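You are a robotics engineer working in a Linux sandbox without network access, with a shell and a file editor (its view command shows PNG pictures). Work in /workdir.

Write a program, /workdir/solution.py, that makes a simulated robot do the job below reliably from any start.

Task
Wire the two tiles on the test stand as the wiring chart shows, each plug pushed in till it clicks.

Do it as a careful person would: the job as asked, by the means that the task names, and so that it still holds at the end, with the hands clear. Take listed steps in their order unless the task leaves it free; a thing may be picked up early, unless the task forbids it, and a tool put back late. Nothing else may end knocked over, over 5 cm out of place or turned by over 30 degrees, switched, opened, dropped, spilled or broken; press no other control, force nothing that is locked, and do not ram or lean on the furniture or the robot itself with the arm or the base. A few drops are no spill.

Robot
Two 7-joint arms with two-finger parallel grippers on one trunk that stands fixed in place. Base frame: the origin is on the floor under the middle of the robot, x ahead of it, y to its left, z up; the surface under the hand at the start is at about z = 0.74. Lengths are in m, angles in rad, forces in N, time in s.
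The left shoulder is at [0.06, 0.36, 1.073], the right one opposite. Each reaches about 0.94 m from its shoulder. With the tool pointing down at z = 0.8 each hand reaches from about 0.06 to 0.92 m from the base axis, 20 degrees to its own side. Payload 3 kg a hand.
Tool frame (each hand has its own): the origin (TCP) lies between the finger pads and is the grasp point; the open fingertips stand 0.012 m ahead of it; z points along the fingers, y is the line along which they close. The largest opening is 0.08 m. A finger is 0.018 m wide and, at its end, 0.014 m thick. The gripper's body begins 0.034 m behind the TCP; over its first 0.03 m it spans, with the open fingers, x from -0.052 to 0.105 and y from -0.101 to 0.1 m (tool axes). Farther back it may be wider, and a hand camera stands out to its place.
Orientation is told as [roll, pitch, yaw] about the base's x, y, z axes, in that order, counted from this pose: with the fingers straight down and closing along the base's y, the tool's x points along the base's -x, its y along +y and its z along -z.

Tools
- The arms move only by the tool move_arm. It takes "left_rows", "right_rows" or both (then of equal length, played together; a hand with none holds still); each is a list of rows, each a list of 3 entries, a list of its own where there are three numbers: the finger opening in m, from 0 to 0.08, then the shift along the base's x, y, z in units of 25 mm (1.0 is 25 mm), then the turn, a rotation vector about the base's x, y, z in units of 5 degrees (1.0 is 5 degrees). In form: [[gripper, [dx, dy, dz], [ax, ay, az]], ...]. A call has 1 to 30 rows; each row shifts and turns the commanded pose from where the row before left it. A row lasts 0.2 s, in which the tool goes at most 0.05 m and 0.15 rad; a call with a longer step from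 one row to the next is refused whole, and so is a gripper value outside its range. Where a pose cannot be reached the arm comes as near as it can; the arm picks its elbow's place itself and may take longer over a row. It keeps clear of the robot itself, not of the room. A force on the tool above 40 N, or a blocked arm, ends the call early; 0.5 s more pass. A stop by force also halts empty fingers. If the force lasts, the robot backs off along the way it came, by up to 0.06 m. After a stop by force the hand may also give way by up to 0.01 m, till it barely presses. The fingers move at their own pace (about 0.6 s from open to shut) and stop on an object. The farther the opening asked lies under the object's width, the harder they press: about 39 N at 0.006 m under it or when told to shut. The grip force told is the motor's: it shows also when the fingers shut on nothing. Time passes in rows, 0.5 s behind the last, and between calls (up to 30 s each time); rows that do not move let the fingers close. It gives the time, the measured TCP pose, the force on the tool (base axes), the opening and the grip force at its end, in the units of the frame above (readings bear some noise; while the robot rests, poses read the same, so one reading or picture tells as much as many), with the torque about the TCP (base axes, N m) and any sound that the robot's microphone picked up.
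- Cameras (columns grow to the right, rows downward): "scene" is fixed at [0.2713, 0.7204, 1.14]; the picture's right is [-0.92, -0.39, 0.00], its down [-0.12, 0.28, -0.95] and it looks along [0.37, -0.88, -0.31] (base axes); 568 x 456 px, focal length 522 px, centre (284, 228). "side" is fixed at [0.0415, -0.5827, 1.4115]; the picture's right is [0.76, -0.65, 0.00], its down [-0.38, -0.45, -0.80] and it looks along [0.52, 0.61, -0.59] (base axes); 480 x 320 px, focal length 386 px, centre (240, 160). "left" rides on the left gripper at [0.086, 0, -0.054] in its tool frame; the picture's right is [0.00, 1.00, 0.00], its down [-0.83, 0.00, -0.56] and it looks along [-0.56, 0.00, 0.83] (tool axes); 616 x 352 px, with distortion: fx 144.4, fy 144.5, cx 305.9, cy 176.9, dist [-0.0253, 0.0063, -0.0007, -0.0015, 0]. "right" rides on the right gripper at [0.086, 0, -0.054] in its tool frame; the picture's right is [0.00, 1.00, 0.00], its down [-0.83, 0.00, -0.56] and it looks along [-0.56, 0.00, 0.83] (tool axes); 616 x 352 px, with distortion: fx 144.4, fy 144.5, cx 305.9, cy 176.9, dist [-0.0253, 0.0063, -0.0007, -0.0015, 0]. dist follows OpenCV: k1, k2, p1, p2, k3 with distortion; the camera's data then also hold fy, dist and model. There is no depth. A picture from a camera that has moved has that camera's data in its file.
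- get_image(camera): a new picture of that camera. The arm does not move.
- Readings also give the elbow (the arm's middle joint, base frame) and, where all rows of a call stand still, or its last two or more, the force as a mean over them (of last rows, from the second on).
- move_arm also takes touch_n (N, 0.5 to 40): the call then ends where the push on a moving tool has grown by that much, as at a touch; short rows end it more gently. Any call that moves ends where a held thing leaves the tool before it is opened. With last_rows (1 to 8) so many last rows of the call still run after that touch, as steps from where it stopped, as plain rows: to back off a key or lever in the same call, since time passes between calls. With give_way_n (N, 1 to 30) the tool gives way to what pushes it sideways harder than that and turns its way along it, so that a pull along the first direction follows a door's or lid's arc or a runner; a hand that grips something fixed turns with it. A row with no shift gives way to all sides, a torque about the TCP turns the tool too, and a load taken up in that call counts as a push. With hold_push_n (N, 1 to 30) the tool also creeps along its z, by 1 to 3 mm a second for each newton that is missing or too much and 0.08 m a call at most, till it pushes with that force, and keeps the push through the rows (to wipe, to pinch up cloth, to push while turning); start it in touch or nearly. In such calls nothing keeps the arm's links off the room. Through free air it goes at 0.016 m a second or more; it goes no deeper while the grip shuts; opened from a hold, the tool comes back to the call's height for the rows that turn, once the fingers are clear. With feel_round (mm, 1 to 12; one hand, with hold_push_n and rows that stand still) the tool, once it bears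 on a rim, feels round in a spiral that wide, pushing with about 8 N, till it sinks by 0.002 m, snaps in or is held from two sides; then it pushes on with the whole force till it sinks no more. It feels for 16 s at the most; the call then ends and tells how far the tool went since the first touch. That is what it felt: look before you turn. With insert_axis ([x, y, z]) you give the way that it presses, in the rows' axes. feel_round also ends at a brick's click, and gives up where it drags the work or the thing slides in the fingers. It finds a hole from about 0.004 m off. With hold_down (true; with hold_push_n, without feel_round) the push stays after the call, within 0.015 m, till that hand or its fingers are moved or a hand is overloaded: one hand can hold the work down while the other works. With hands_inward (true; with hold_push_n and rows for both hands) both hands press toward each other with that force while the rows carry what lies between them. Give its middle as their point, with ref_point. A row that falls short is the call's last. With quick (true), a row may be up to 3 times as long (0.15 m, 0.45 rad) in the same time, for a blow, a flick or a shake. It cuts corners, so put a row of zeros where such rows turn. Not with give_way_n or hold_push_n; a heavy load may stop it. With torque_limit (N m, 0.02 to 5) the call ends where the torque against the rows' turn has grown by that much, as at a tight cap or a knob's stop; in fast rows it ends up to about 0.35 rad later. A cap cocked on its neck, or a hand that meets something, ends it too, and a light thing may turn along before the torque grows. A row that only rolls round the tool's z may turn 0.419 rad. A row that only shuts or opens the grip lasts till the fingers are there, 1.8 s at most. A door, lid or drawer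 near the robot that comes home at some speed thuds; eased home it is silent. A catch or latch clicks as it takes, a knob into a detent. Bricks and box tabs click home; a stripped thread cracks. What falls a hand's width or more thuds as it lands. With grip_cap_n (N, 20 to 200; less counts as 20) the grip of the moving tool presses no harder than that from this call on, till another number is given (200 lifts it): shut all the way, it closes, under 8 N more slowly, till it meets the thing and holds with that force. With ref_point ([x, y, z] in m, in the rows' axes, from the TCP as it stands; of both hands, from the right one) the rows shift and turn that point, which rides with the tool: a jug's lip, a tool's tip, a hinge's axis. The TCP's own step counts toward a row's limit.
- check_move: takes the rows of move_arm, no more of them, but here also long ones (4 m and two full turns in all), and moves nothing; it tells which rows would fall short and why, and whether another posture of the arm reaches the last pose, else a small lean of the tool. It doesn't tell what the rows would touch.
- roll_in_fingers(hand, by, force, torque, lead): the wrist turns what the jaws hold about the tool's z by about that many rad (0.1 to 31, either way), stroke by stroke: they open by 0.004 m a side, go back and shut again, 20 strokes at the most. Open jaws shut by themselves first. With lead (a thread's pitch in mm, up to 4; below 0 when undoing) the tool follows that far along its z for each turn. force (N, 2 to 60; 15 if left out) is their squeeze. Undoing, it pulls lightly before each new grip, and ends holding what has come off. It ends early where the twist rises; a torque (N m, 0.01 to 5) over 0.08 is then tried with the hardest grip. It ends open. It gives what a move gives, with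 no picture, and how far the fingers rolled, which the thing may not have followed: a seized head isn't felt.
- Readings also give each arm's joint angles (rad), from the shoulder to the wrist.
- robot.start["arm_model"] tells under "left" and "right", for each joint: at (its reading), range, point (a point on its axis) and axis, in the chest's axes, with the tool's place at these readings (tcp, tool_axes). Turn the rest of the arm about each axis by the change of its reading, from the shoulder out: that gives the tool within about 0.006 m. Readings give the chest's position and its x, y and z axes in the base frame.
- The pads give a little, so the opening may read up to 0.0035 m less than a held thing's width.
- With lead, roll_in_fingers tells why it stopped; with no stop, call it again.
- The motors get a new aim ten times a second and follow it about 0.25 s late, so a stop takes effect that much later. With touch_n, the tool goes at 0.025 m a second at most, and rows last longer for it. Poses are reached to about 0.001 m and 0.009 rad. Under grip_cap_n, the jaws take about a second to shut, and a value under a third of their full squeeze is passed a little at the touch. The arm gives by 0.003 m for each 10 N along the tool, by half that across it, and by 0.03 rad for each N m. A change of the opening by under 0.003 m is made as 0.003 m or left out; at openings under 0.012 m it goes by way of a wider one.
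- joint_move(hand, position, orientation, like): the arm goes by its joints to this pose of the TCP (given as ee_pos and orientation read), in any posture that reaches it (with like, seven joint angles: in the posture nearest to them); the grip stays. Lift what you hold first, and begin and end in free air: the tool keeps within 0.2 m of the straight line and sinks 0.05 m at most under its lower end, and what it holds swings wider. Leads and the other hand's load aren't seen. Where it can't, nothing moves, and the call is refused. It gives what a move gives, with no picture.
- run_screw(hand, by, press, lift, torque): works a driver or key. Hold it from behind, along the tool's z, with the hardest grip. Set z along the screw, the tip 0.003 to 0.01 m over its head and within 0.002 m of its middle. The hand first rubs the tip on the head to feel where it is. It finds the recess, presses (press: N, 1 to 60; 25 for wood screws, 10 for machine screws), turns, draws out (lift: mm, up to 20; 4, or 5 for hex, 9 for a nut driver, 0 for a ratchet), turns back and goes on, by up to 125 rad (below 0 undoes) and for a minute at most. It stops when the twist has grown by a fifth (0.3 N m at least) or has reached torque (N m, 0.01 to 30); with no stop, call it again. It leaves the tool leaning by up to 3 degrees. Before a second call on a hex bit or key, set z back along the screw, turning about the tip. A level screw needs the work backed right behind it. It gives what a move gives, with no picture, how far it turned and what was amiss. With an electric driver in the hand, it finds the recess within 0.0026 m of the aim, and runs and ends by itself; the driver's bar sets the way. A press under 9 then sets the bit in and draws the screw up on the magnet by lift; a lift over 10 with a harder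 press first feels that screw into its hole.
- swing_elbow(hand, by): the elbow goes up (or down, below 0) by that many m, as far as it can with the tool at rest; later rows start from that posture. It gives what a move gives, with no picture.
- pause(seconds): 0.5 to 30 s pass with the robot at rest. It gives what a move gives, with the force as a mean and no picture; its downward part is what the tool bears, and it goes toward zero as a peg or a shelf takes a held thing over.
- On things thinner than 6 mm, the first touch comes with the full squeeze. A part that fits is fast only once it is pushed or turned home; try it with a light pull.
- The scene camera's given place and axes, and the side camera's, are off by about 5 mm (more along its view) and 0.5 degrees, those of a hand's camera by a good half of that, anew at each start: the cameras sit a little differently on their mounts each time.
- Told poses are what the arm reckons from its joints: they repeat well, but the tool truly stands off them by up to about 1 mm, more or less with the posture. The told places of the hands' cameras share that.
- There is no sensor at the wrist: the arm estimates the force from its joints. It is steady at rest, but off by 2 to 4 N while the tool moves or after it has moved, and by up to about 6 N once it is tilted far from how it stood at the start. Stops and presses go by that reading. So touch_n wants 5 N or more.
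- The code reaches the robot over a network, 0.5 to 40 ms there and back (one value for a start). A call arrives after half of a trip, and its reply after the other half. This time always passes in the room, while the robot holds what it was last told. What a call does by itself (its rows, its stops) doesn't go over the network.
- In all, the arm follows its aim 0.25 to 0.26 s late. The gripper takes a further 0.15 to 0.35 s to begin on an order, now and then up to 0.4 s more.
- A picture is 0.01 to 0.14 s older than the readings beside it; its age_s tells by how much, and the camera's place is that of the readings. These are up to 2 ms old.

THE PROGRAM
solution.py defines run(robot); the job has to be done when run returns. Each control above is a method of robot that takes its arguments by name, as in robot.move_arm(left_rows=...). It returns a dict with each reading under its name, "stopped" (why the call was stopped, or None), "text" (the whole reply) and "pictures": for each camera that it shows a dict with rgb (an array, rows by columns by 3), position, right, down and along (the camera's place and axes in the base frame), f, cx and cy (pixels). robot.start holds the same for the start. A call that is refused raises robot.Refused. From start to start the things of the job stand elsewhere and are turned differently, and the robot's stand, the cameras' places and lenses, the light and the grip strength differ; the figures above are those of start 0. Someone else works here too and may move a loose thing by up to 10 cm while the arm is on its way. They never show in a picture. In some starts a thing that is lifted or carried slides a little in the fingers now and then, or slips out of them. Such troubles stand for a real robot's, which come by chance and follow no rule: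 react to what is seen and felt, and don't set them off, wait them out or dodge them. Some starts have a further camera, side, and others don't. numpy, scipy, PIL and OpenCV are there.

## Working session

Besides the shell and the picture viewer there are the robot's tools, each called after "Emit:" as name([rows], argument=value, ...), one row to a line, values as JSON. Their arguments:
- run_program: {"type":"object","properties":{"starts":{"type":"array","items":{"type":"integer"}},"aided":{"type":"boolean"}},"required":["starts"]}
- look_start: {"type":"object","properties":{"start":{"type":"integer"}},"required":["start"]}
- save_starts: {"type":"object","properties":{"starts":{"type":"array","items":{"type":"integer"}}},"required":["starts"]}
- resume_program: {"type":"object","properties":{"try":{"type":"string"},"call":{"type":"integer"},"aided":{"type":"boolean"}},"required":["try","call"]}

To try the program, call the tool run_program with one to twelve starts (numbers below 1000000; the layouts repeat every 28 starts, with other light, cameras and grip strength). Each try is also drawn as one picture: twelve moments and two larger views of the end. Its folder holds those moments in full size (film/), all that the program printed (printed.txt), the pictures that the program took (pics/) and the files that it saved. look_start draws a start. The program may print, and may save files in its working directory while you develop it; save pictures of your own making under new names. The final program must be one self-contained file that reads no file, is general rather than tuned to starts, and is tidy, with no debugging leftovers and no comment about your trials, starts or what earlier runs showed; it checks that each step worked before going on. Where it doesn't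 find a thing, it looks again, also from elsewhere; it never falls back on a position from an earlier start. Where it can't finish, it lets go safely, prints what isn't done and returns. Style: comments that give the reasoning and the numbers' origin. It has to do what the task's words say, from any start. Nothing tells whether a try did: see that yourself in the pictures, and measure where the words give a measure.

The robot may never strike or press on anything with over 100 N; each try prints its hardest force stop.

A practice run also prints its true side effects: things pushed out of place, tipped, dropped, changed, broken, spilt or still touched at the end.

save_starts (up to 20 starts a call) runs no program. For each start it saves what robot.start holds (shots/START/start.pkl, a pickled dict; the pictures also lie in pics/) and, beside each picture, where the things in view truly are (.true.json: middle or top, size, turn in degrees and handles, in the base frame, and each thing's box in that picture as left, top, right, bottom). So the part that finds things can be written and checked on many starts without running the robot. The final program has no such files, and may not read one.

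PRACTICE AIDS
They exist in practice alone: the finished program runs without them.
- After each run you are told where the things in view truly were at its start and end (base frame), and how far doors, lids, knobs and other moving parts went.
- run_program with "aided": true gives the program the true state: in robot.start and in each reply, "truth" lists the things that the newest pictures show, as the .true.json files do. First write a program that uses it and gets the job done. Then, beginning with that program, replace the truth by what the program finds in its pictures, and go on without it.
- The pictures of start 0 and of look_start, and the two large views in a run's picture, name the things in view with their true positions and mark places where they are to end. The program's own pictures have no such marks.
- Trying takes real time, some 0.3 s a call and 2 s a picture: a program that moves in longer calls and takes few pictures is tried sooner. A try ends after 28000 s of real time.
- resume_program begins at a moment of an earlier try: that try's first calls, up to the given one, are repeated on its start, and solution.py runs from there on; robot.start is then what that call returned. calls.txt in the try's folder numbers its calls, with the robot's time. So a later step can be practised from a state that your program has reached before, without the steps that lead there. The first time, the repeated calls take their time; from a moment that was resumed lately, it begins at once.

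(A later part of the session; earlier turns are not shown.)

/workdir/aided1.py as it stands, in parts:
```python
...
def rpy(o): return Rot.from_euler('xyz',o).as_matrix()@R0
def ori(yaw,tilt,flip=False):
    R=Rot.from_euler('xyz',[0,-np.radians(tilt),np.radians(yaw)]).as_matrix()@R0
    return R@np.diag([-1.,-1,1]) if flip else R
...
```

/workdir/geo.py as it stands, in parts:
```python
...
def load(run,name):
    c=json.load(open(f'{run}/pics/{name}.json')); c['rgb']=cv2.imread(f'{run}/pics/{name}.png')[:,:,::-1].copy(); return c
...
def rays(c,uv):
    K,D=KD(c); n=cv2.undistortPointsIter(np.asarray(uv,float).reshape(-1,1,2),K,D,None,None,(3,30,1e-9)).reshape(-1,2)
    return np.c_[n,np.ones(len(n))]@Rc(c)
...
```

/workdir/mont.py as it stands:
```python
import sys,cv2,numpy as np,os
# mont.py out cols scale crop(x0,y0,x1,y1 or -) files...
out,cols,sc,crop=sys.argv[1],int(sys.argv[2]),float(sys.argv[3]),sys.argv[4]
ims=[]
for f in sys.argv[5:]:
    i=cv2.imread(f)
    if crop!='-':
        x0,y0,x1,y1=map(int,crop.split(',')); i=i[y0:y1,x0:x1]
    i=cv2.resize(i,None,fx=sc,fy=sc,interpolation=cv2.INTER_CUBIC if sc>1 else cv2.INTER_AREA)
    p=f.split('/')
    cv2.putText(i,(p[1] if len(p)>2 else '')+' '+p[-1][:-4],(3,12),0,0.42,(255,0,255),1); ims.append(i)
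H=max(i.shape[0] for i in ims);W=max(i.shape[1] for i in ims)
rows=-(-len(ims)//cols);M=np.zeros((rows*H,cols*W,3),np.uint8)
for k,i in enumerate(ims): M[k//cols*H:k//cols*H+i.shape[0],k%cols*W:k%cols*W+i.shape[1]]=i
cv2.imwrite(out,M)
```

Emit:
run_program(starts=[0,2,3], aided=true)

```text
start 0: the program ran to its end; ended at 250 s after 195 calls; force stops 0; side effects: none; picture: runs/007_start0/film.png
truly, at the start (base frame, m): power lead middle [0.429, 0.149, 0.743]; power plug middle [0.491, 0.235, 0.747], turned -63.0 degrees; power plug middle [0.535, 0.149, 0.747], turned -63.0 degrees; data lead middle [0.515, 0.081, 0.743]; data plug middle [0.609, 0.141, 0.747], turned -88.0 degrees; data plug middle [0.612, 0.045, 0.747], turned -88.0 degrees; data lead middle [0.504, -0.097, 0.743]; data plug middle [0.604, -0.056, 0.747], turned -94.0 degrees; data plug middle [0.597, -0.152, 0.747], turned -94.0 degrees; power lead middle [0.516, -0.362, 0.743]; power plug middle [0.585, -0.282, 0.747], turned -68.0 degrees; power plug middle [0.621, -0.371, 0.747], turned -68.0 degrees; tile test stand middle [0.731, -0.058, 0.801], turned -97.0 degrees; thumb nut middle [0.52, 0.418, 0.747], turned -90.0 degrees; thumb nut middle [0.59, 0.418, 0.747], turned -90.0 degrees
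truly, at the end (base frame, m): power lead middle [0.6, 0.061, 0.785]; power plug middle [0.699, 0.107, 0.802], turned -98.0 degrees; power plug middle [0.684, -0.007, 0.802], turned -97.0 degrees; data lead middle [0.615, 0.066, 0.785]; data plug middle [0.705, 0.169, 0.802], turned -96.0 degrees; data plug middle [0.68, -0.051, 0.802], turned -98.0 degrees; data lead middle [0.596, -0.041, 0.787]; data plug middle [0.692, 0.045, 0.802], turned -96.0 degrees; data plug middle [0.667, -0.148, 0.802], turned -99.0 degrees; power lead middle [0.516, -0.362, 0.743]; power plug middle [0.585, -0.282, 0.747], turned -68.0 degrees; power plug middle [0.621, -0.371, 0.747], turned -68.0 degrees; tile test stand middle [0.735, -0.058, 0.801], turned -97.0 degrees; thumb nut middle [0.52, 0.418, 0.747], turned -90.0 degrees; controller card middle [0.518, 0.48, 0.747], turned -90.0 degrees; sign surround middle [0.43, 0.585, 0.752], turned -90.0 degrees
0.0009, -0.0002]', 'heard: snap', 'stopped in row 3 (left hand): it sank and bears again, or is held from two sides; the commanded pose is now the measured one']
   [([-0.258, 0.225, 0.747], 106.0, 90), ([-0.045, 0.015, 0.802], 0.0, 90)]
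== A5 left [-0.258  0.225  0.747] 106.0 90
  down None [-6.69303395e-04 -3.69349782e-05 -9.00000000e-04] [0.3, 1.2, 0.2]
  w 0.0125
  F [1.3, -0.4, -1.1] 0.0125 [0.656, 0.681, -0.248, 2.016, 0.143, 0.079, 0.232]
  feel 182.9 [-0.001  0.015  0.81 ] [0.0, -1.0, 0.5] stopped in row 3 (left hand): it sank and bears again, or is held from two sides; the commanded pose is now the measured one ['the left tool went since the first touch: [0.0091, -0.001, 0.0014]', 'heard: snap', 'stopped in row 3 (left hand): it sank and bears again, or is held from two sides; the commanded pose is now the measured one']
   [([-0.161, 0.013, 0.802], -1.0, 91), ([-0.045, 0.014, 0.802], -1.0, 90)]
== D5B right [0.24  0.078 0.747] 29.0 90
  down stopped in row 7 (right hand): the arm was blocked (forearm on something outside); the commanded pose is now the measured one [8.15515637e-05 6.12381978e-03 8.10000000e-02] [-0.8, -1.0, 0.4]
  w 0.0
  F [-1.2, 0.7, 1.8] 0.0 [2.674, -0.99, -2.152, 1.923, -1.625, 0.829, 1.58]
  feel 214.0 [0.0065 0.014  0.813 ] [-9.8, 0.8, 1.9] None ['the right tool went since the first touch: [-0.0008, -0.0065, 0.0027]', 'hardest press of base, trunk or arm so far: 114 N', 'stops so far: 2']
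   [([0.24, 0.078, 0.747], 29.0, 90), ([0.324, 0.032, 0.747], 29.0, 90)]
== B5 right [0.324 0.032 0.747] 29.0 90
  down stopped in row 1 (right hand): the arm was blocked (forearm on something outside); the commanded pose is now the measured one [-0.01791845  0.19322382  0.1674    ] [-1.0, 1.0, 0.5]
  w 0.0
  F [-2.1, -0.3, 2.2] 0.0 [2.457, -0.838, -2.217, 2.107, -1.656, 0.642, 1.531]
  feel 246.0 [0.001 0.013 0.812] [-9.6, 0.9, 1.7] None ['the right tool went since the first touch: [0.0018, -0.0009, 0.0026]', 'hardest press of base, trunk or arm so far: 127 N', 'stops so far: 6']
   [([0.24, 0.078, 0.747], 29.0, 90), ([0.324, 0.032, 0.747], 29.0, 90)]
power lead [(array([-0.16 ,  0.012,  0.802]), -1.0, 91), (array([-0.045,  0.013,  0.802]), 0.0, 90)]
data lead [(array([-0.222,  0.014,  0.802]), 1.0, 91), (array([-0.001,  0.012,  0.802]), -1.0, 90)]
data lead [(array([-0.097,  0.012,  0.802]), 1.0, 90), (array([0.097, 0.013, 0.802]), -2.0, 90)]
power lead [(array([0.24 , 0.078, 0.747]), 29.0, 90), (array([0.324, 0.032, 0.747]), 29.0, 90)]

start 2: the program ran to its end; ended at 269 s after 195 calls; force stops 6, the hardest at 49 N; side effects: none; picture: runs/007_start2/film.png
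truly, at the start (base frame, m): power lead middle [0.432, 0.231, 0.743]; power plug middle [0.49, 0.32, 0.747], turned -60.0 degrees; power plug middle [0.538, 0.237, 0.747], turned -60.0 degrees; data lead middle [0.474, 0.104, 0.743]; data plug middle [0.571, 0.15, 0.747], turned -91.0 degrees; data plug middle [0.57, 0.054, 0.747], turned -91.0 degrees; data lead middle [0.4, 0.02, 0.744]; data plug middle [0.496, 0.07, 0.747], turned -89.0 degrees; data plug middle [0.497, -0.026, 0.747], turned -89.0 degrees; power lead middle [0.592, -0.31, 0.743]; power plug middle [0.68, -0.252, 0.747], turned -83.0 degrees; power plug middle [0.691, -0.347, 0.747], turned -83.0 degrees; tile test stand middle [0.68, 0.042, 0.801], turned -85.0 degrees; wiring chart middle [0.87, 0.039, 0.898], turned -91.0 degrees
truly, at the end (base frame, m): power lead middle [0.564, 0.175, 0.782]; power plug middle [0.656, 0.231, 0.801], turned -91.0 degrees; power plug middle [0.654, 0.116, 0.802], turned -93.0 degrees; data lead middle [0.587, 0.184, 0.777]; data plug middle [0.667, 0.293, 0.802], turned -92.0 degrees; data plug middle [0.654, 0.073, 0.802], turned -95.0 degrees; data lead middle [0.541, 0.061, 0.753]; data plug middle [0.629, 0.146, 0.751], turned -81.0 degrees; data plug middle [0.63, -0.039, 0.747], turned -113.0 degrees; power lead middle [0.574, -0.224, 0.746]; power plug middle [0.675, -0.23, 0.747], turned 108.0 degrees; power plug middle [0.66, -0.19, 0.747], turned 90.0 degrees; tile test stand middle [0.709, 0.069, 0.801], turned -94.0 degrees; thumb nut middle [0.47, 0.468, 0.747], turned -90.0 degrees; wiring chart middle [0.87, 0.039, 0.898], turned -91.0 degrees; controller card middle [0.468, 0.53, 0.747], turned -90.0 degrees
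, 0.12, 0.747], 83.0, 90), ([-0.05, -0.017, 0.802], -5.0, 90)]
== A5 left [-0.281  0.12   0.747] 83.0 90
  down None [ 0.0005047  -0.00010183  0.0004    ] [-0.7, -0.3, 2.6]
  w 0.0124
  F [-1.4, 2.2, 2.4] 0.0124 [0.712, 0.504, -0.415, 2.391, -0.271, -0.086, 0.74]
  feel 222.4 [-0.004 -0.025  0.809] [1.1, -0.2, 1.4] stopped in row 3 (left hand): it sank and bears again, or is held from two sides; the commanded pose is now the measured one ['the left tool went since the first touch: [0.0061, 0.0045, 0.0002]', 'stops so far: 1', 'stopped in row 3 (left hand): it sank and bears again, or is held from two sides; the commanded pose is now the measured one']
   [([-0.165, -0.027, 0.801], -3.0, 92), ([-0.05, -0.017, 0.802], -6.0, 90)]
== D5B right [ 0.293 -0.014  0.747] 2.0 90
  down stopped in row 2 (right hand): the force on the tool changed by as much as was asked; the commanded pose now lies on the row's line, as far along as the tool got [0.00097764 0.00036561 0.0747    ] [1.0, 0.5, 1.4]
  w 0.0
  F [0.3, -6.5, 3.9] 0.0 [0.475, 0.503, -0.185, 2.211, 0.325, 0.026, -0.052]
  feel 245.3 [ 0.2135 -0.079   0.847 ] [0.4, -0.2, 0.0] None ['the right tool went since the first touch: [0.0791, 0.0029, 0.0026]', 'stops so far: 4, the hardest at 45 N']
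   [([0.293, -0.014, 0.747], 2.0, 90), ([0.388, -0.017, 0.747], 2.0, 90)]
== B5 right [ 0.388 -0.017  0.747] 2.0 90
  down None [-0.00042236  0.00036561  0.        ] [0.3, -1.4, 2.3]
  w 0.0124
  F [-1.9, -4.0, 1.7] 0.0124 [0.808, 0.56, -0.398, 2.255, 0.417, 0.007, 0.084]
  feel 265.6 [0.054 0.02  0.825] [-1.6, -2.3, 1.9] stopped in row 3 (right hand): the force on the tool passed its limit at 40 N (the readings are from after the stop); the commanded pose is now the measured one ['the right tool went since the first touch: [0.0124, -0.0029, 0.0029]', 'stops so far: 7, the hardest at 49 N', 'stopped in row 3 (right hand): the force on the tool passed its limit at 40 N (the readings are from after the stop); the commanded pose is now the measured one']
   [([0.271, -0.011, 0.747], 193.0, 90), ([0.229, 0.001, 0.747], 175.0, 90)]
power lead [(array([-0.19 , -0.032,  0.801]), -6.0, 92), (array([-0.076, -0.02 ,  0.802]), -8.0, 91)]
data lead [(array([-0.251, -0.048,  0.802]), -7.0, 90), (array([-0.033, -0.016,  0.802]), -10.0, 90)]
data lead [(array([-0.108,  0.002,  0.751]), 4.0, 74), (array([0.076, 0.017, 0.747]), -28.0, 90)]
power lead [(array([ 0.271, -0.011,  0.747]), 193.0, 90), (array([0.229, 0.001, 0.747]), 175.0, 90)]

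start 3: the program ran to its end; ended at 302 s after 195 calls; force stops 0; side effects: none; picture: runs/007_start3/film.png
truly, at the start (base frame, m): power lead middle [0.535, 0.086, 0.744]; power plug middle [0.625, 0.144, 0.747], turned -83.0 degrees; power plug middle [0.634, 0.048, 0.747], turned -83.0 degrees; data lead middle [0.608, 0.081, 0.743]; data plug middle [0.7, 0.138, 0.747], turned -85.0 degrees; data plug middle [0.709, 0.042, 0.747], turned -85.0 degrees; data lead middle [0.603, -0.106, 0.743]; data plug middle [0.699, -0.061, 0.747], turned -92.0 degrees; data plug middle [0.7, -0.157, 0.747], turned -92.0 degrees; power lead middle [0.608, -0.141, 0.744]; power plug middle [0.71, -0.111, 0.747], turned -99.0 degrees; power plug middle [0.692, -0.205, 0.747], turned -102.0 degrees; thumb nut middle [0.62, 0.418, 0.747], turned -90.0 degrees; thumb nut middle [0.69, 0.418, 0.747], turned -90.0 degrees; controller card middle [0.618, 0.48, 0.747], turned -90.0 degrees; buzzer middle [0.69, 0.48, 0.753], turned -90.0 degrees
truly, at the end (base frame, m): power lead middle [0.704, 0.051, 0.774]; power plug middle [0.803, 0.1, 0.802], turned -95.0 degrees; power plug middle [0.784, -0.015, 0.798], turned -93.0 degrees; data lead middle [0.724, 0.065, 0.777]; data plug middle [0.817, 0.161, 0.802], turned -96.0 degrees; data plug middle [0.78, -0.056, 0.801], turned -100.0 degrees; data lead middle [0.717, -0.041, 0.782]; data plug middle [0.793, 0.039, 0.803], turned -95.0 degrees; data plug middle [0.753, -0.162, 0.75], turned -145.0 degrees; power lead middle [0.676, -0.15, 0.785]; power plug middle [0.775, -0.102, 0.802], turned -94.0 degrees; power plug middle [0.76, -0.217, 0.802], turned -96.0 degrees; tile test stand middle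 [0.841, -0.065, 0.801], turned -98.0 degrees; wiring chart middle [1.015, 0.013, 0.898], turned -89.0 degrees; sign surround middle [0.53, 0.585, 0.752], turned -90.0 degrees; thumb nut middle [0.62, 0.418, 0.747], turned -90.0 degrees
 the commanded pose is now the measured one']
   [([-0.209, 0.143, 0.747], 65.0, 90), ([-0.049, -0.01, 0.798], -2.0, 99)]
== A5 left [-0.209  0.143  0.747] 65.0 90
  down None [ 3.15113440e-04  4.96382139e-04 -1.00000000e-04] [-2.3, -0.6, 1.9]
  w 0.0126
  F [-0.9, -2.0, 0.9] 0.0126 [0.346, 0.792, 0.009, 1.717, -0.473, 0.281, 0.763]
  feel 240.5 [-0.005 -0.026  0.811] [2.2, -0.8, 2.4] stopped in row 3 (left hand): it sank and bears again, or is held from two sides; the commanded pose is now the measured one ['the left tool went since the first touch: [0.0075, 0.0045, 0.0014]', 'stopped in row 3 (left hand): it sank and bears again, or is held from two sides; the commanded pose is now the measured one']
   [([-0.166, -0.028, 0.802], -4.0, 91), ([-0.05, -0.01, 0.798], -2.0, 99)]
== B5 right [0.142 0.077 0.747] -10.0 90
  down None [-0.00055512  0.00032757 -0.0004    ] [-0.3, -0.4, 0.3]
  w 0.0125
  F [0.1, -1.7, -1.2] 0.0126 [0.028, 0.714, 0.131, 1.876, -0.726, 0.209, 0.81]
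  feel 274.3 [-0.006  0.012  0.811] [5.5, -1.0, -0.9] stopped in row 3 (right hand): it sank and bears again, or is held from two sides; the commanded pose is now the measured one ['the right tool went since the first touch: [0.0113, 0.0054, 0.0022]', 'stopped in row 3 (right hand): it sank and bears again, or is held from two sides; the commanded pose is now the measured one']
   [([0.027, 0.036, 0.747], 14.0, 90), ([0.153, 0.009, 0.802], -3.0, 89)]
== D5B right [0.027 0.036 0.747] 14.0 90
  down None [-0.00047689 -0.00132515 -0.0003    ] [0.8, -0.8, -0.1]
  w 0.0125
  F [0.4, -1.1, -0.8] 0.0125 [0.211, 0.787, 0.136, 1.719, -0.723, 0.337, 0.96]
  feel 298.2 [-0.0055 -0.001   0.812 ] [0.7, -0.6, 2.1] stopped in row 3 (right hand): it sank and bears again, or is held from two sides; the commanded pose is now the measured one ['the right tool went since the first touch: [0.007, 0.0054, 0.0035]', 'stopped in row 3 (right hand): it sank and bears again, or is held from two sides; the commanded pose is now the measured one']
   [([0.038, -0.004, 0.802], -3.0, 89), ([0.153, 0.009, 0.802], -5.0, 90)]
power lead [(array([-0.165, -0.029,  0.802]), -4.0, 91), (array([-0.05 , -0.012,  0.798]), -2.0, 100)]
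data lead [(array([-0.226, -0.042,  0.802]), -5.0, 90), (array([-0.008, -0.008,  0.801]), -9.0, 94)]
data lead [(array([-0.104, -0.02 ,  0.803]), -4.0, 87), (array([0.098, 0.017, 0.75 ]), -54.0, 90)]
power lead [(array([ 0.038, -0.004,  0.802]), -3.0, 89), (array([0.153, 0.009, 0.802]), -5.0, 90)]
```

```bash
cd /workdir; for s in 0 2 3; do echo "#### $s"; sed -e "s/; the commanded pose is now the measured one//g" -e "s/stopped in row 3 ([a-z]* hand): it sank and bears again, or is held from two sides/SANK/g" -e "s/tool went since the first touch//" runs/007_start$s/printed.txt | cut -c1-210 | head -42; done
```

```text
#### 0
power lead [(array([-0.262,  0.234,  0.747]), 34.0, 90), (array([-0.182,  0.18 ,  0.747]), 34.0, 90)]
data lead [(array([-0.183,  0.106,  0.747]), 9.0, 90), (array([-0.088,  0.091,  0.747]), 9.0, 90)]
data lead [(array([0.013, 0.087, 0.747]), 3.0, 90), (array([0.11 , 0.082, 0.747]), 3.0, 90)]
power lead [(array([0.24 , 0.078, 0.747]), 29.0, 90), (array([0.324, 0.032, 0.747]), 29.0, 90)]
== AIN left [-0.183  0.106  0.747] 9.0 90
  down None [-0.00090183 -0.0001953   0.        ] [1.4, 0.0, -1.8]
  w 0.0151
  F [0.1, -0.3, -0.6] 0.0151 [0.328, 0.632, -0.07, 2.066, -0.321, 0.049, 0.476]
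  feel 73.7 [0.   0.02 0.81] [4.6, -1.4, -0.7] SANK ['the left : [0.007, -0.0013, 0.0004]', 'SANK']
   [([-0.223, 0.017, 0.801], 0.0, 91), ([-0.094, 0.086, 0.747], -30.0, 90)]
== DATA right [-0.094  0.086  0.747] -30.0 90
  down None [0.00099591 0.00039455 0.0008    ] [-0.9, -0.2, 1.6]
  w 0.0151
  F [-1.4, 0.8, 2.4] 0.0151 [1.37, 1.007, -0.866, 1.864, 1.028, 0.422, 0.077]
  feel 97.5 [-0.     0.018  0.811] [-2.9, 0.5, -1.0] SANK ['the right : [0.0096, -0.001, 0.001]', 'heard: snap', 'SANK']
   [([-0.222, 0.017, 0.802], 0.0, 91), ([-0.001, 0.016, 0.802], 0.0, 90)]
== BIN right [0.11  0.082 0.747] 3.0 90
  down None [-7.30784922e-06  7.90730579e-04  0.00000000e+00] [-2.1, 1.1, 0.7]
  w 0.0151
  F [-0.9, 0.4, 1.6] 0.0151 [1.236, 0.843, -0.77, 2.053, 1.14, 0.274, -0.225]
  feel 115.1 [0.001 0.017 0.811] [-4.0, 0.2, 1.1] SANK ['the right : [0.0117, -0.0016, 0.0009]', 'heard: snap', 'SANK']
   [([0.013, 0.087, 0.747], 6.0, 90), ([0.097, 0.015, 0.802], 0.0, 89)]
== AOUT right [0.013 0.087 0.747] 6.0 90
  down None [ 0.00069954 -0.00025236  0.        ] [-0.6, 0.2, 3.1]
  w 0.0151
  F [-1.5, -0.3, 1.8] 0.0151 [1.375, 1.138, -0.885, 1.597, 0.873, 0.555, 0.367]
  feel 135.4 [0.    0.016 0.811] [-0.6, 0.9, -0.5] SANK ['the right : [0.0136, -0.0035, 0.002]', 'heard: snap', 'SANK']
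   [([-0.098, 0.014, 0.803], 0.0, 88), ([0.097, 0.015, 0.802], -1.0, 90)]
== D5A left [-0.182  0.18   0.747] 34.0 90
  down None [-0.00052698 -0.00053803 -0.0004    ] [0.0, 2.1, -0.1]
  w 0.0125
  F [-0.4, 0.5, 0.0] 0.0125 [0.417, 0.745, 0.11, 1.787, -0.747, 0.312, 1.042]
  feel 160.2 [-5.0e-04  1.9e-02  8.1e-01] [1.7, -0.7, -2.1] SANK ['the left : [0.0073, -0.0009, -0.0002]', 'heard: snap', 'SANK']
   [([-0.258, 0.225, 0.747], 106.0, 90), ([-0.045, 0.015, 0.802], 0.0, 90)]
== A5 left [-0.258  0.225  0.747] 106.0 90
  down None [-6.69303395e-04 -3.69349782e-05 -9.00000000e-04] [0.3, 1.2, 0.2]
  w 0.0125
  F [1.3, -0.4, -1.1] 0.0125 [0.656, 0.681, -0.248, 2.016, 0.143, 0.079, 0.232]
  feel 182.9 [-0.001  0.015  0.81 ] [0.0, -1.0, 0.5] SANK ['the left : [0.0091, -0.001, 0.0014]', 'heard: snap', 'SANK']
   [([-0.161, 0.013, 0.802], -1.0, 91), ([-0.045, 0.014, 0.802], -1.0, 90)]
== D5B right [0.24  0.078 0.747] 29.0 90
  down stopped in row 7 (right hand): the arm was blocked (forearm on something outside) [8.15515637e-05 6.12381978e-03 8.10000000e-02] [-0.8, -1.0, 0.4]
#### 2
power lead [(array([-0.294,  0.126,  0.747]), 25.0, 90), (array([-0.207,  0.085,  0.747]), 25.0, 90)]
data lead [(array([-0.117,  0.06 ,  0.747]), -6.0, 90), (array([-0.022,  0.069,  0.747]), -6.0, 90)]
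data lead [(array([-0.044,  0.141,  0.747]), -4.0, 88), (array([0.052, 0.149, 0.747]), -4.0, 90)]
power lead [(array([ 0.293, -0.014,  0.747]), 2.0, 90), (array([ 0.388, -0.017,  0.747]), 2.0, 90)]
== DATA left [-0.022  0.069  0.747] -6.0 90
  down None [-0.00030046  0.00014764  0.0004    ] [-0.3, -0.4, 1.8]
  w 0.0152
  F [-1.0, 1.0, 1.7] 0.0152 [-0.339, 0.93, 0.958, 1.965, -1.602, 0.82, 1.679]
  feel 68.9 [-0.001  0.019  0.811] [-3.1, -0.1, 1.8] SANK ['the left : [0.0104, 0.001, 0.001]', 'heard: snap', 'SANK']
   [([-0.116, 0.059, 0.747], 1.0, 90), ([0.0, 0.016, 0.802], 0.0, 89)]
== AIN left [-0.116  0.059  0.747] 1.0 90
  down None [ 8.35656861e-05 -8.64146102e-05 -5.00000000e-04] [-0.7, 1.5, 3.3]
  w 0.0152
  F [-0.6, 1.3, 1.4] 0.0152 [-0.888, 0.759, 0.983, 2.295, -1.756, 0.576, 1.543]
  feel 93.9 [-0.006 -0.039  0.81 ] [-12.6, -0.7, 0.9] None ['the left : [0.0684, 0.0114, 0.0001]', 'heard: snap']
   [([-0.227, -0.041, 0.802], -7.0, 89), ([-0.007, -0.013, 0.802], -8.0, 90)]
== AOUT left [-0.118  0.044  0.75 ] 0.0 78
  down None [-0.00011142  0.00026147 -0.0007    ] [-1.4, 1.2, 3.5]
  w 0.0152
  F [-2.7, 1.7, 3.1] 0.0152 [-0.524, 0.78, 0.909, 2.147, -1.618, 0.656, 1.648]
  feel 122.2 [-0.004 -0.014  0.817] [-0.1, 0.0, -0.5] SANK ['the left : [0.0046, 0.0039, 0.0066]', 'SANK']
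   [([-0.113, 0.004, 0.749], -12.0, 82), ([0.051, 0.14, 0.747], -71.0, 90)]
== BIN right [0.051 0.14  0.747] -71.0 90
  down None [-1.79790071e-04  3.59363627e-04 -1.00000000e-04] [2.2, 0.4, 0.2]
  w 0.0152
  F [0.6, -0.9, 1.7] 0.0152 [0.84, 0.618, -0.337, 2.143, -0.101, 0.052, 0.609]
  feel 160.7 [-0.002  0.016  0.805] [-6.8, -0.4, 1.6] None ['the right : [0.0002, 0.0026, -0.0031]']
   [([-0.101, 0.003, 0.751], 22.0, 74), ([0.08, 0.012, 0.747], -23.0, 90)]
== D5A left [-0.207  0.085  0.747] 25.0 90
  down None [-1.92378865e-06  5.00000000e-04  7.00000000e-04] [-0.5, -0.6, 3.3]
  w 0.0124
  F [-2.1, 2.2, 2.1] 0.0124 [-0.609, 1.126, 1.176, 2.068, -1.796, 1.009, 1.641]
  feel 193.5 [-0.0055 -0.019   0.812 ] [-3.1, 1.8, 2.6] SANK ['the left : [0.0141, 0.0069, 0.0025]', 'heard: snap', 'stops so far: 1', 'SANK']
   [([-0.281, 0.12, 0.747], 83.0, 90), ([-0.05, -0.017, 0.802], -5.0, 90)]
== A5 left [-0.281  0.12   0.747] 83.0 90
  down None [ 0.0005047  -0.00010183  0.0004    ] [-0.7, -0.3, 2.6]
  w 0.0124
  F [-1.4, 2.2, 2.4] 0.0124 [0.712, 0.504, -0.415, 2.391, -0.271, -0.086, 0.74]
  feel 222.4 [-0.004 -0.025  0.809] [1.1, -0.2, 1.4] SANK ['the left : [0.0061, 0.0045, 0.0002]', 'stops so far: 1', 'SANK']
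   [([-0.165, -0.027, 0.801], -3.0, 92), ([-0.05, -0.017, 0.802], -6.0, 90)]
== D5B right [ 0.293 -0.014  0.747] 2.0 90
  down stopped in row 2 (right hand): the force on the tool changed by as much as was asked; the commanded pose now lies on the row's line, as far along as the tool got [0.00097764 0.00036561 0.0747    ] [1.0, 
#### 3
power lead [(array([-0.206,  0.15 ,  0.747]), 8.0, 90), (array([-0.11 ,  0.139,  0.747]), 8.0, 88)]
data lead [(array([-0.201,  0.075,  0.747]), 6.0, 90), (array([-0.105,  0.064,  0.747]), 6.0, 90)]
data lead [(array([-0.002,  0.073,  0.747]), -1.0, 90), (array([0.094, 0.07 , 0.747]), -1.0, 90)]
power lead [(array([0.048, 0.061, 0.747]), -8.0, 90), (array([0.142, 0.077, 0.747]), -11.0, 90)]
== AIN left [-0.201  0.075  0.747] 6.0 90
  down None [-1.14159057e-05  3.61467228e-04  1.00000000e-04] [-0.3, 0.7, 2.3]
  w 0.0152
  F [-1.8, 1.0, 0.5] 0.0152 [0.361, 0.749, -0.093, 1.824, -0.269, 0.192, 0.545]
  feel 77.5 [-0.006 -0.04   0.811] [-11.1, 0.9, 0.4] None ['the left : [0.0632, 0.0038, 0.001]', 'heard: snap']
   [([-0.227, -0.041, 0.802], -7.0, 89), ([-0.102, 0.06, 0.747], -29.0, 90)]
== DATA right [-0.102  0.06   0.747] -29.0 90
  down None [-7.01923789e-04 -4.00000000e-04 -1.00000000e-04] [-1.7, -0.9, 1.4]
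  w 0.0152
  F [0.7, -0.4, 0.0] 0.0152 [0.325, 0.824, 0.087, 1.644, -0.635, 0.368, 0.949]
  feel 113.3 [-0.006 -0.002  0.811] [0.5, 0.1, -2.7] SANK ['the right : [0.0079, 0.0049, 0.0011]', 'SANK']
   [([-0.227, -0.041, 0.802], -6.0, 90), ([-0.008, -0.006, 0.802], -8.0, 90)]
== BIN right [0.094 0.07  0.747] -1.0 90
  down None [ 0.00039817 -0.0004047  -0.0005    ] [0.6, -1.5, -0.9]
  w 0.0152
  F [-0.1, -0.7, 0.0] 0.0152 [0.201, 0.74, 0.054, 1.819, -0.628, 0.232, 0.833]
  feel 144.6 [-0.001  0.017  0.81 ] [-7.3, 2.5, -2.6] None ['the right : [0.0003, 0.0015, 0.0017]']
   [([-0.003, 0.073, 0.747], -1.0, 90), ([0.101, 0.016, 0.747], 4.0, 90)]
== AOUT right [-0.003  0.073  0.747] -1.0 90
  down None [-0.00010183  0.0001953   0.0011    ] [0.6, -1.2, -0.1]
  w 0.0152
  F [-0.9, -0.2, -0.2] 0.0152 [0.454, 0.951, 0.106, 1.393, -0.595, 0.515, 0.998]
  feel 174.7 [-0.005 -0.015  0.811] [0.4, -1.3, 0.2] SANK ['the right : [0.0081, 0.0048, 0.0018]', 'SANK']
   [([-0.103, -0.019, 0.802], -1.0, 91), ([0.094, 0.014, 0.747], -28.0, 90)]
== D5A left [-0.103  0.044  0.749] 17.0 81
  down None [ 0.00028379 -0.00017309  0.0013    ] [-0.8, 0.0, 4.1]
  w 0.0122
  F [-2.2, 0.0, 1.4] 0.0122 [0.44, 0.927, 0.096, 1.447, -0.572, 0.471, 0.944]
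  feel 212.0 [-0.0045 -0.013   0.809 ] [-2.2, -0.1, 0.1] SANK ['the left : [0.0091, 0.0056, 0.0]', 'SANK']
   [([-0.209, 0.143, 0.747], 65.0, 90), ([-0.049, -0.01, 0.798], -2.0, 99)]
== A5 left [-0.209  0.143  0.747] 65.0 90
  down None [ 3.15113440e-04  4.96382139e-04 -1.00000000e-04] [-2.3, -0.6, 1.9]
  w 0.0126
  F [-0.9, -2.0, 0.9] 0.0126 [0.346, 0.792, 0.009, 1.717, -0.473, 0.281, 0.763]
  feel 240.5 [-0.005 -0.026  0.811] [2.2, -0.8, 2.4] SANK ['the left : [0.0075, 0.0045, 0.0014]', 'SANK']
   [([-0.166, -0.028, 0.802], -4.0, 91), ([-0.05, -0.01, 0.798], -2.0, 99)]
== B5 right [0.142 0.077 0.747] -10.0 90
  down None [-0.00055512  0.00032757 -0.0004    ] [-0.3, -0.4, 0.3]
```

View /workdir/runs/007_start0/film.png

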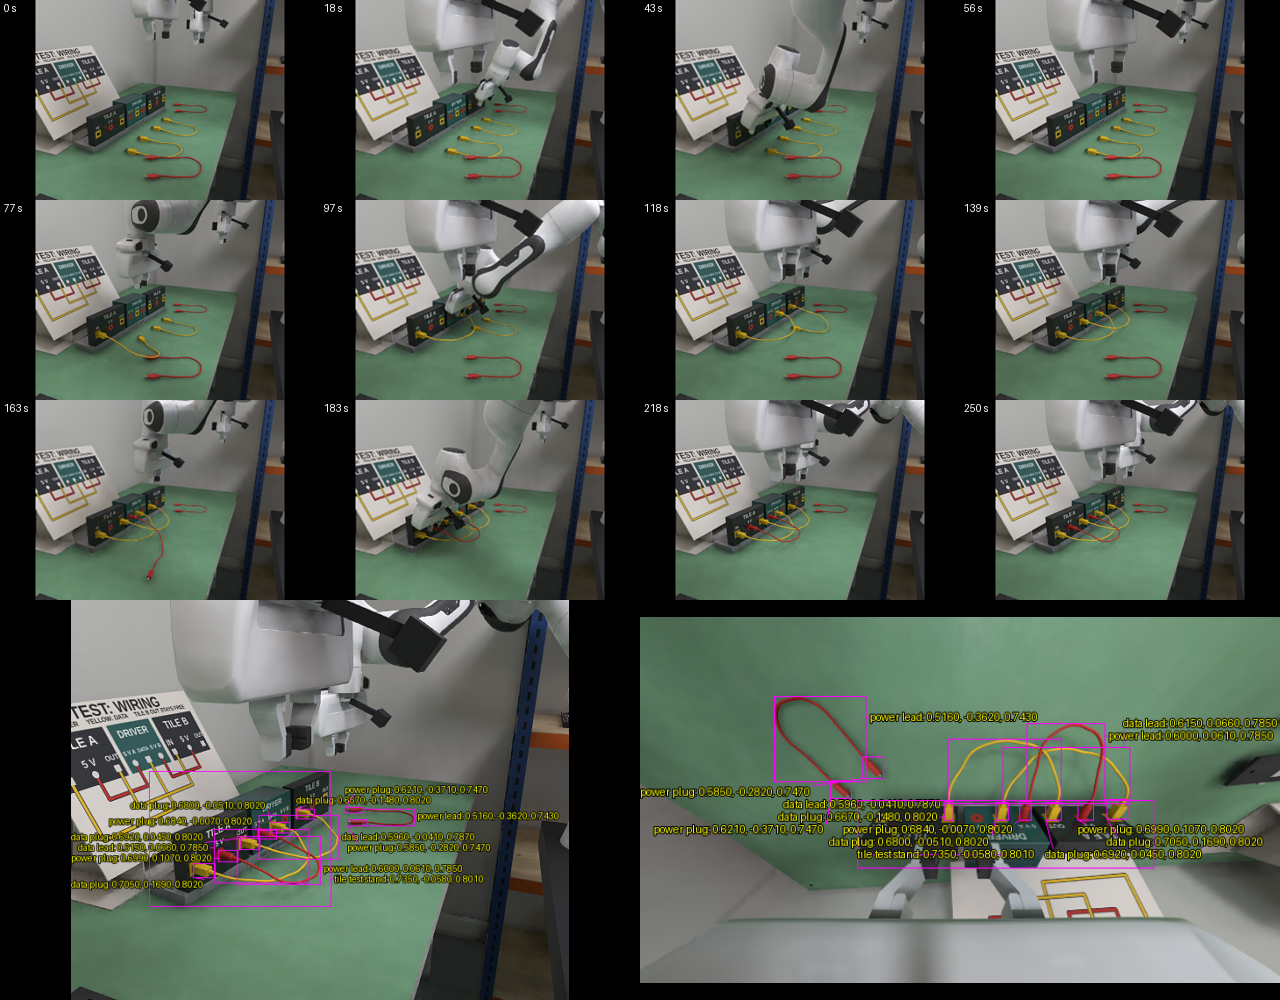

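```bash
cd /workdir; cat > kin.py <<'E'
import numpy as np
from scipy.spatial.transform import Rotation as Rot
def turn(a,t):
    K=np.array([[0,-a[2],a[1]],[a[2],0,-a[0]],[-a[1],a[0],0]]); return np.eye(3)+np.sin(t)*K+(1-np.cos(t))*K@K
class Arm:
    def __init__(s,start,h):
        m=start['arm_model'][h]; s.h=h; s.o=np.array(start['chest position'])
        s.at=np.array(m['at']); s.rng=np.array(m['range']); s.pt=np.array(m['point']); s.ax=np.array(m['axis']); s.ax/=np.linalg.norm(s.ax,axis=1)[:,None]
        s.tcp=np.array(m['tcp']); s.R=np.array(m['tool_axes']).T
    def fk(s,q):
        R=np.eye(3); t=s.o.copy(); P=[];A=[]
        for i in range(7):
            P.append(R@s.pt[i]+t); A.append(R@s.ax[i])
            Ri=turn(s.ax[i],q[i]-s.at[i]); t=t+R@(s.pt[i]-Ri@s.pt[i]); R=R@Ri
        return R@s.tcp+t,R@s.R,np.array(P),np.array(A)
    def ik(s,p,R,q=None,j3=0.0):
        q=np.array([0.2,0.6,0,1.9,0,0.4,0.3]) if q is None else np.array(q,float)
        for it in range(60):
            pp,RR,P,A=s.fk(q)
            e=np.r_[p-pp,0.3*Rot.from_matrix(R@RR.T).as_rotvec(),0.02*(j3-q[2])]
            J=np.vstack([np.cross(A,pp-P).T,0.3*A.T,0.02*np.eye(7)[2]])
            dq=np.linalg.solve(J.T@J+1e-4*np.eye(7),J.T@e); dq*=min(1,0.4/(np.abs(dq).max()+1e-9))
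            q=np.clip(q+dq,s.rng[:,0]+0.08,s.rng[:,1]-0.08)
            if np.abs(dq).max()<1e-3: break
        return q,np.linalg.norm(e[:6])
E
python3 - <<'E'
from geo import *
from kin import *
np.set_printoptions(precision=3,suppress=True,linewidth=200)
d=pickle.load(open('shots/0/start.pkl','rb'))
A={h:Arm(d,h) for h in('left','right')}
L=pickle.load(open('runs/007_start0/log.pkl','rb'))
for t,r in L[::9]:
    if 'right_ee_pos' in r:
        p,R,P,_=A['right'].fk(r['right_joint angles']); print(t,r['time_s'],p-r['right_ee_pos'],np.degrees(Rot.from_matrix(R@rpy(r['right_orientation']).T).magnitude()).round(2),P[3],r['right_elbow'],r['right_joint angles'])
for x in(0.45,0.55,0.65,0.8):
  for y in(-0.4,-0.2,0,0.1,0.2):
    q,e=A['right'].ik(np.array([x,y,0.76 if x<0.7 else 0.81]),ori(0,23)); P=A['right'].fk(q)[2]; print(x,y,q,round(e,4),P[3],P[4])
E
```

```text
go 1.9 [ 0.    -0.001  0.   ] 0.09 [ 0.038 -0.351  1.399] [0.038, -0.3511, 1.3991] [0.141, -0.316, 0.15, 2.367, 0.054, 1.087, 0.262]
still 10.3 [ 0.    -0.001  0.   ] 0.15 [ 0.26  -0.338  1.33 ] [0.26, -0.3381, 1.3299] [-0.023, 0.417, 0.332, 2.279, -0.892, 0.103, 0.733]
go 25.5 [-0. -0. -0.] 0.12 [ 0.147 -0.184  1.334] [0.147, -0.184, 1.3341] [1.497, 0.492, -1.11, 2.374, -0.391, -0.04, 1.087]
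go 38.0 [-0.  0. -0.] 0.14 [-0.004 -0.202  1.352] [-0.0031, -0.2021, 1.3521] [2.25, 0.735, -2.498, 2.592, 0.449, 1.204, -0.553]
go 109.3 [ 0.    -0.001  0.001] 0.13 [ 0.186 -0.124  1.26 ] [0.1861, -0.1228, 1.259] [1.312, 0.778, -0.845, 2.114, 1.059, 0.291, -0.162]
go 119.8 [0.001 0.    0.001] 0.11 [ 0.131 -0.115  1.277] [0.131, -0.115, 1.277] [1.56, 0.733, -0.983, 2.124, 0.902, 0.384, 0.007]
go 128.9 [ 0. -0. -0.] 0.17 [ 0.183 -0.07   1.158] [0.183, -0.069, 1.1579] [1.375, 1.138, -0.885, 1.597, 0.873, 0.555, 0.367]
go 145.5 [ 0.    -0.001 -0.   ] 0.11 [-0.003 -0.203  1.352] [-0.0029, -0.2029, 1.3519] [2.248, 0.731, -2.494, 2.585, 0.442, 1.213, -0.541]
go 156.0 [ 0.    -0.001  0.   ] 0.11 [-0.003 -0.202  1.352] [-0.003, -0.202, 1.352] [2.248, 0.733, -2.494, 2.585, 0.442, 1.213, -0.541]
go 221.0 [-0.    -0.001 -0.001] 0.07 [ 0.266 -0.509  1.277] [0.266, -0.51, 1.2782] [2.194, -0.812, -1.789, 2.161, -1.08, 0.932, 0.944]
feel 246.0 [0.    0.    0.001] 0.17 [ 0.315 -0.486  1.234] [0.3149, -0.4861, 1.2339] [2.443, -0.894, -2.19, 2.042, -1.632, 0.675, 1.461]
0.45 -0.4 [-0.154  0.505  0.001  2.835 -0.106 -0.496 -0.054] 0.0382 [ 0.282 -0.395  1.31 ] [ 0.287 -0.395  0.917]
0.45 -0.2 [ 0.582  0.519 -0.     2.719  0.478 -0.485  0.114] 0.0 [ 0.251 -0.235  1.306] [ 0.289 -0.21   0.916]
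0.45 0 [ 1.458  0.701 -0.508  2.355  0.591 -0.056  0.493] 0.0016 [ 0.129 -0.107  1.268] [ 0.298 -0.043  0.919]
0.45 0.1 [ 0.849  0.666 -0.     2.029 -1.06   0.342  1.841] 0.0 [ 0.232 -0.165  1.27 ] [0.391 0.015 0.96 ]
0.45 0.2 [ 0.981  0.821 -0.     1.734 -0.779  0.479  1.662] 0.0 [ 0.22  -0.121  1.228] [0.377 0.112 0.954]
0.55 -0.4 [-0.123  0.557 -0.001  2.555 -0.134 -0.373  0.011] 0.0 [ 0.295 -0.389  1.298] [ 0.388 -0.401  0.916]
0.55 -0.2 [ 0.494  0.597 -0.001  2.423  0.675 -0.3   -0.193] 0.0 [ 0.277 -0.244  1.288] [ 0.39  -0.183  0.917]
0.55 0 [ 0.578  0.678 -0.     2.027 -1.158  0.235  1.688] 0.0 [ 0.28  -0.217  1.267] [ 0.479 -0.087  0.955]
0.55 0.1 [ 0.743  0.792 -0.001  1.811 -0.863  0.354  1.532] 0.0 [ 0.268 -0.169  1.236] [0.466 0.012 0.949]
0.55 0.2 [ 0.875  0.964 -0.     1.478 -0.641  0.524  1.407] 0.0 [ 0.257 -0.125  1.185] [0.456 0.113 0.945]
0.65 -0.4 [-0.132  0.67   0.003  2.229 -0.307 -0.163  0.183] 0.0 [ 0.319 -0.394  1.27 ] [ 0.489 -0.416  0.917]
0.65 -0.2 [ 0.551  0.719 -0.187  2.139  0.483 -0.086 -0.057] 0.0006 [ 0.297 -0.232  1.257] [ 0.488 -0.196  0.916]
0.65 0 [ 0.518  0.828 -0.001  1.769 -0.802  0.271  1.267] 0.0 [ 0.311 -0.217  1.226] [ 0.545 -0.084  0.94 ]
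0.65 0.1 [ 0.667  0.962 -0.001  1.503 -0.621  0.427  1.205] 0.0 [ 0.301 -0.171  1.186] [0.54  0.018 0.938]
0.65 0.2 [ 0.792  1.196 -0.001  1.051 -0.47   0.659  1.132] 0.0 [ 0.288 -0.129  1.112] [0.535 0.12  0.936]
0.8 -0.4 [-0.05   0.819  0.001  1.695  0.083  0.228 -0.127] 0.0 [ 0.347 -0.374  1.229] [ 0.639 -0.389  0.966]
0.8 -0.2 [ 0.205  0.861 -0.001  1.602 -0.274  0.296  0.452] 0.0 [ 0.347 -0.3    1.217] [ 0.646 -0.238  0.97 ]
0.8 0 [ 0.468  1.083 -0.001  1.157 -0.334  0.565  0.721] 0.0 [ 0.344 -0.217  1.148] [ 0.658 -0.058  0.975]
0.8 0.1 [ 0.593  1.41  -0.008  0.542 -0.274  0.868  0.734] 0.0111 [ 0.33  -0.179  1.042] [0.652 0.036 0.976]
0.8 0.2 [ 0.689  1.461 -0.045  0.438 -0.231  0.917  0.808] 0.0759 [ 0.312 -0.157  1.026] [0.615 0.088 0.98 ]
```

```bash
cd /workdir; python3 - <<'E'
from geo import *
from kin import *
np.set_printoptions(precision=3,suppress=True,linewidth=200)
d=pickle.load(open('shots/0/start.pkl','rb'))
A={h:Arm(d,h) for h in('left','right')}
for s in (0,2):
  L=pickle.load(open(f'runs/007_start{s}/log.pkl','rb'))
  for t,r in L:
    if 'right_ee_pos' in r and r['stopped'] and 'sank' not in r['stopped']:
        h='right' if 'right' in r['stopped'] else 'left'
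        p,R,P,_=A[h].fk(r[h+'_joint angles']); print(s,t,r['time_s'],r['stopped'][:75],p,P[3],P[4])
# rack post: intersect rays of the post in the scene view with the vertical seen by the right camera
c=d['pictures']['scene']; k=d['pictures']['right']
print(c['position'],rays(c,[[528,50],[490,400]]))
E
python3 mont.py v/m.png 2 1.4 - shots/0/pics/000_right.png shots/2/pics/000_right.png shots/7/pics/000_right.png shots/3/pics/000_right.png
```

```text
0 go 195.2 stopped in row 1 (right hand): the arm was blocked (forearm on something ou [ 0.583 -0.276  0.89 ] [ 0.213 -0.468  1.341] [ 0.462 -0.375  1.052]
0 go 198.9 stopped in row 7 (right hand): the arm was blocked (forearm on something ou [ 0.583 -0.278  0.837] [ 0.253 -0.469  1.313] [ 0.483 -0.388  1.005]
0 go 220.1 stopped in row 5 (right hand): the arm was blocked (forearm on something ou [ 0.599 -0.165  0.936] [ 0.268 -0.503  1.28 ] [ 0.527 -0.247  1.132]
0 go 221.0 stopped in row 3 (right hand): the arm was blocked (forearm on something ou [ 0.599 -0.178  0.924] [ 0.266 -0.509  1.277] [ 0.526 -0.26   1.12 ]
0 go 221.9 stopped in row 1 (right hand): the arm was blocked (forearm on something ou [ 0.6   -0.179  0.922] [ 0.267 -0.509  1.277] [ 0.527 -0.26   1.119]
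0 go 224.7 stopped in row 2 (right hand): the arm was blocked (forearm on something ou [ 0.599 -0.18   0.922] [ 0.263 -0.499  1.288] [ 0.525 -0.259  1.118]
2 go 167.7 stopped in row 10 (right hand): the arm was blocked; the commanded pose is  [ 0.45  -0.325  1.05 ] [ 0.001 -0.421  1.388] [ 0.364 -0.347  1.257]
2 go 231.5 stopped in row 2 (right hand): the force on the tool passed its limit at 45 [ 0.677 -0.252  0.831] [ 0.283 -0.292  1.302] [ 0.516 -0.256  0.987]
2 go 232.7 stopped in row 2 (right hand): the force on the tool changed by as much as  [ 0.678 -0.253  0.831] [ 0.285 -0.298  1.302] [ 0.516 -0.257  0.986]
2 go 236.0 stopped in row 5 (right hand): the force on the tool passed its limit at 44 [ 0.663 -0.217  0.842] [ 0.267 -0.271  1.31 ] [ 0.5   -0.227  0.997]
2 go 237.0 stopped in row 3 (right hand): the force on the tool passed its limit at 44 [ 0.663 -0.215  0.845] [ 0.266 -0.271  1.311] [ 0.499 -0.225  0.999]
2 go 260.7 stopped in row 11 (right hand): the force on the tool passed its limit at 4 [ 0.631 -0.19   0.84 ] [ 0.243 -0.237  1.314] [ 0.468 -0.196  0.995]
2 go 261.9 stopped in row 4 (right hand): the force on the tool passed its limit at 49 [ 0.627 -0.174  0.822] [ 0.244 -0.214  1.3  ] [ 0.465 -0.179  0.978]
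2 feel 265.6 stopped in row 3 (right hand): the force on the tool passed its limit at 40 [ 0.64  -0.176  0.826] [ 0.253 -0.231  1.302] [ 0.484 -0.185  0.988]
[0.271 0.72  1.14 ] [[-0.022 -1.155  0.017]
 [-0.034 -0.937 -0.621]]
```

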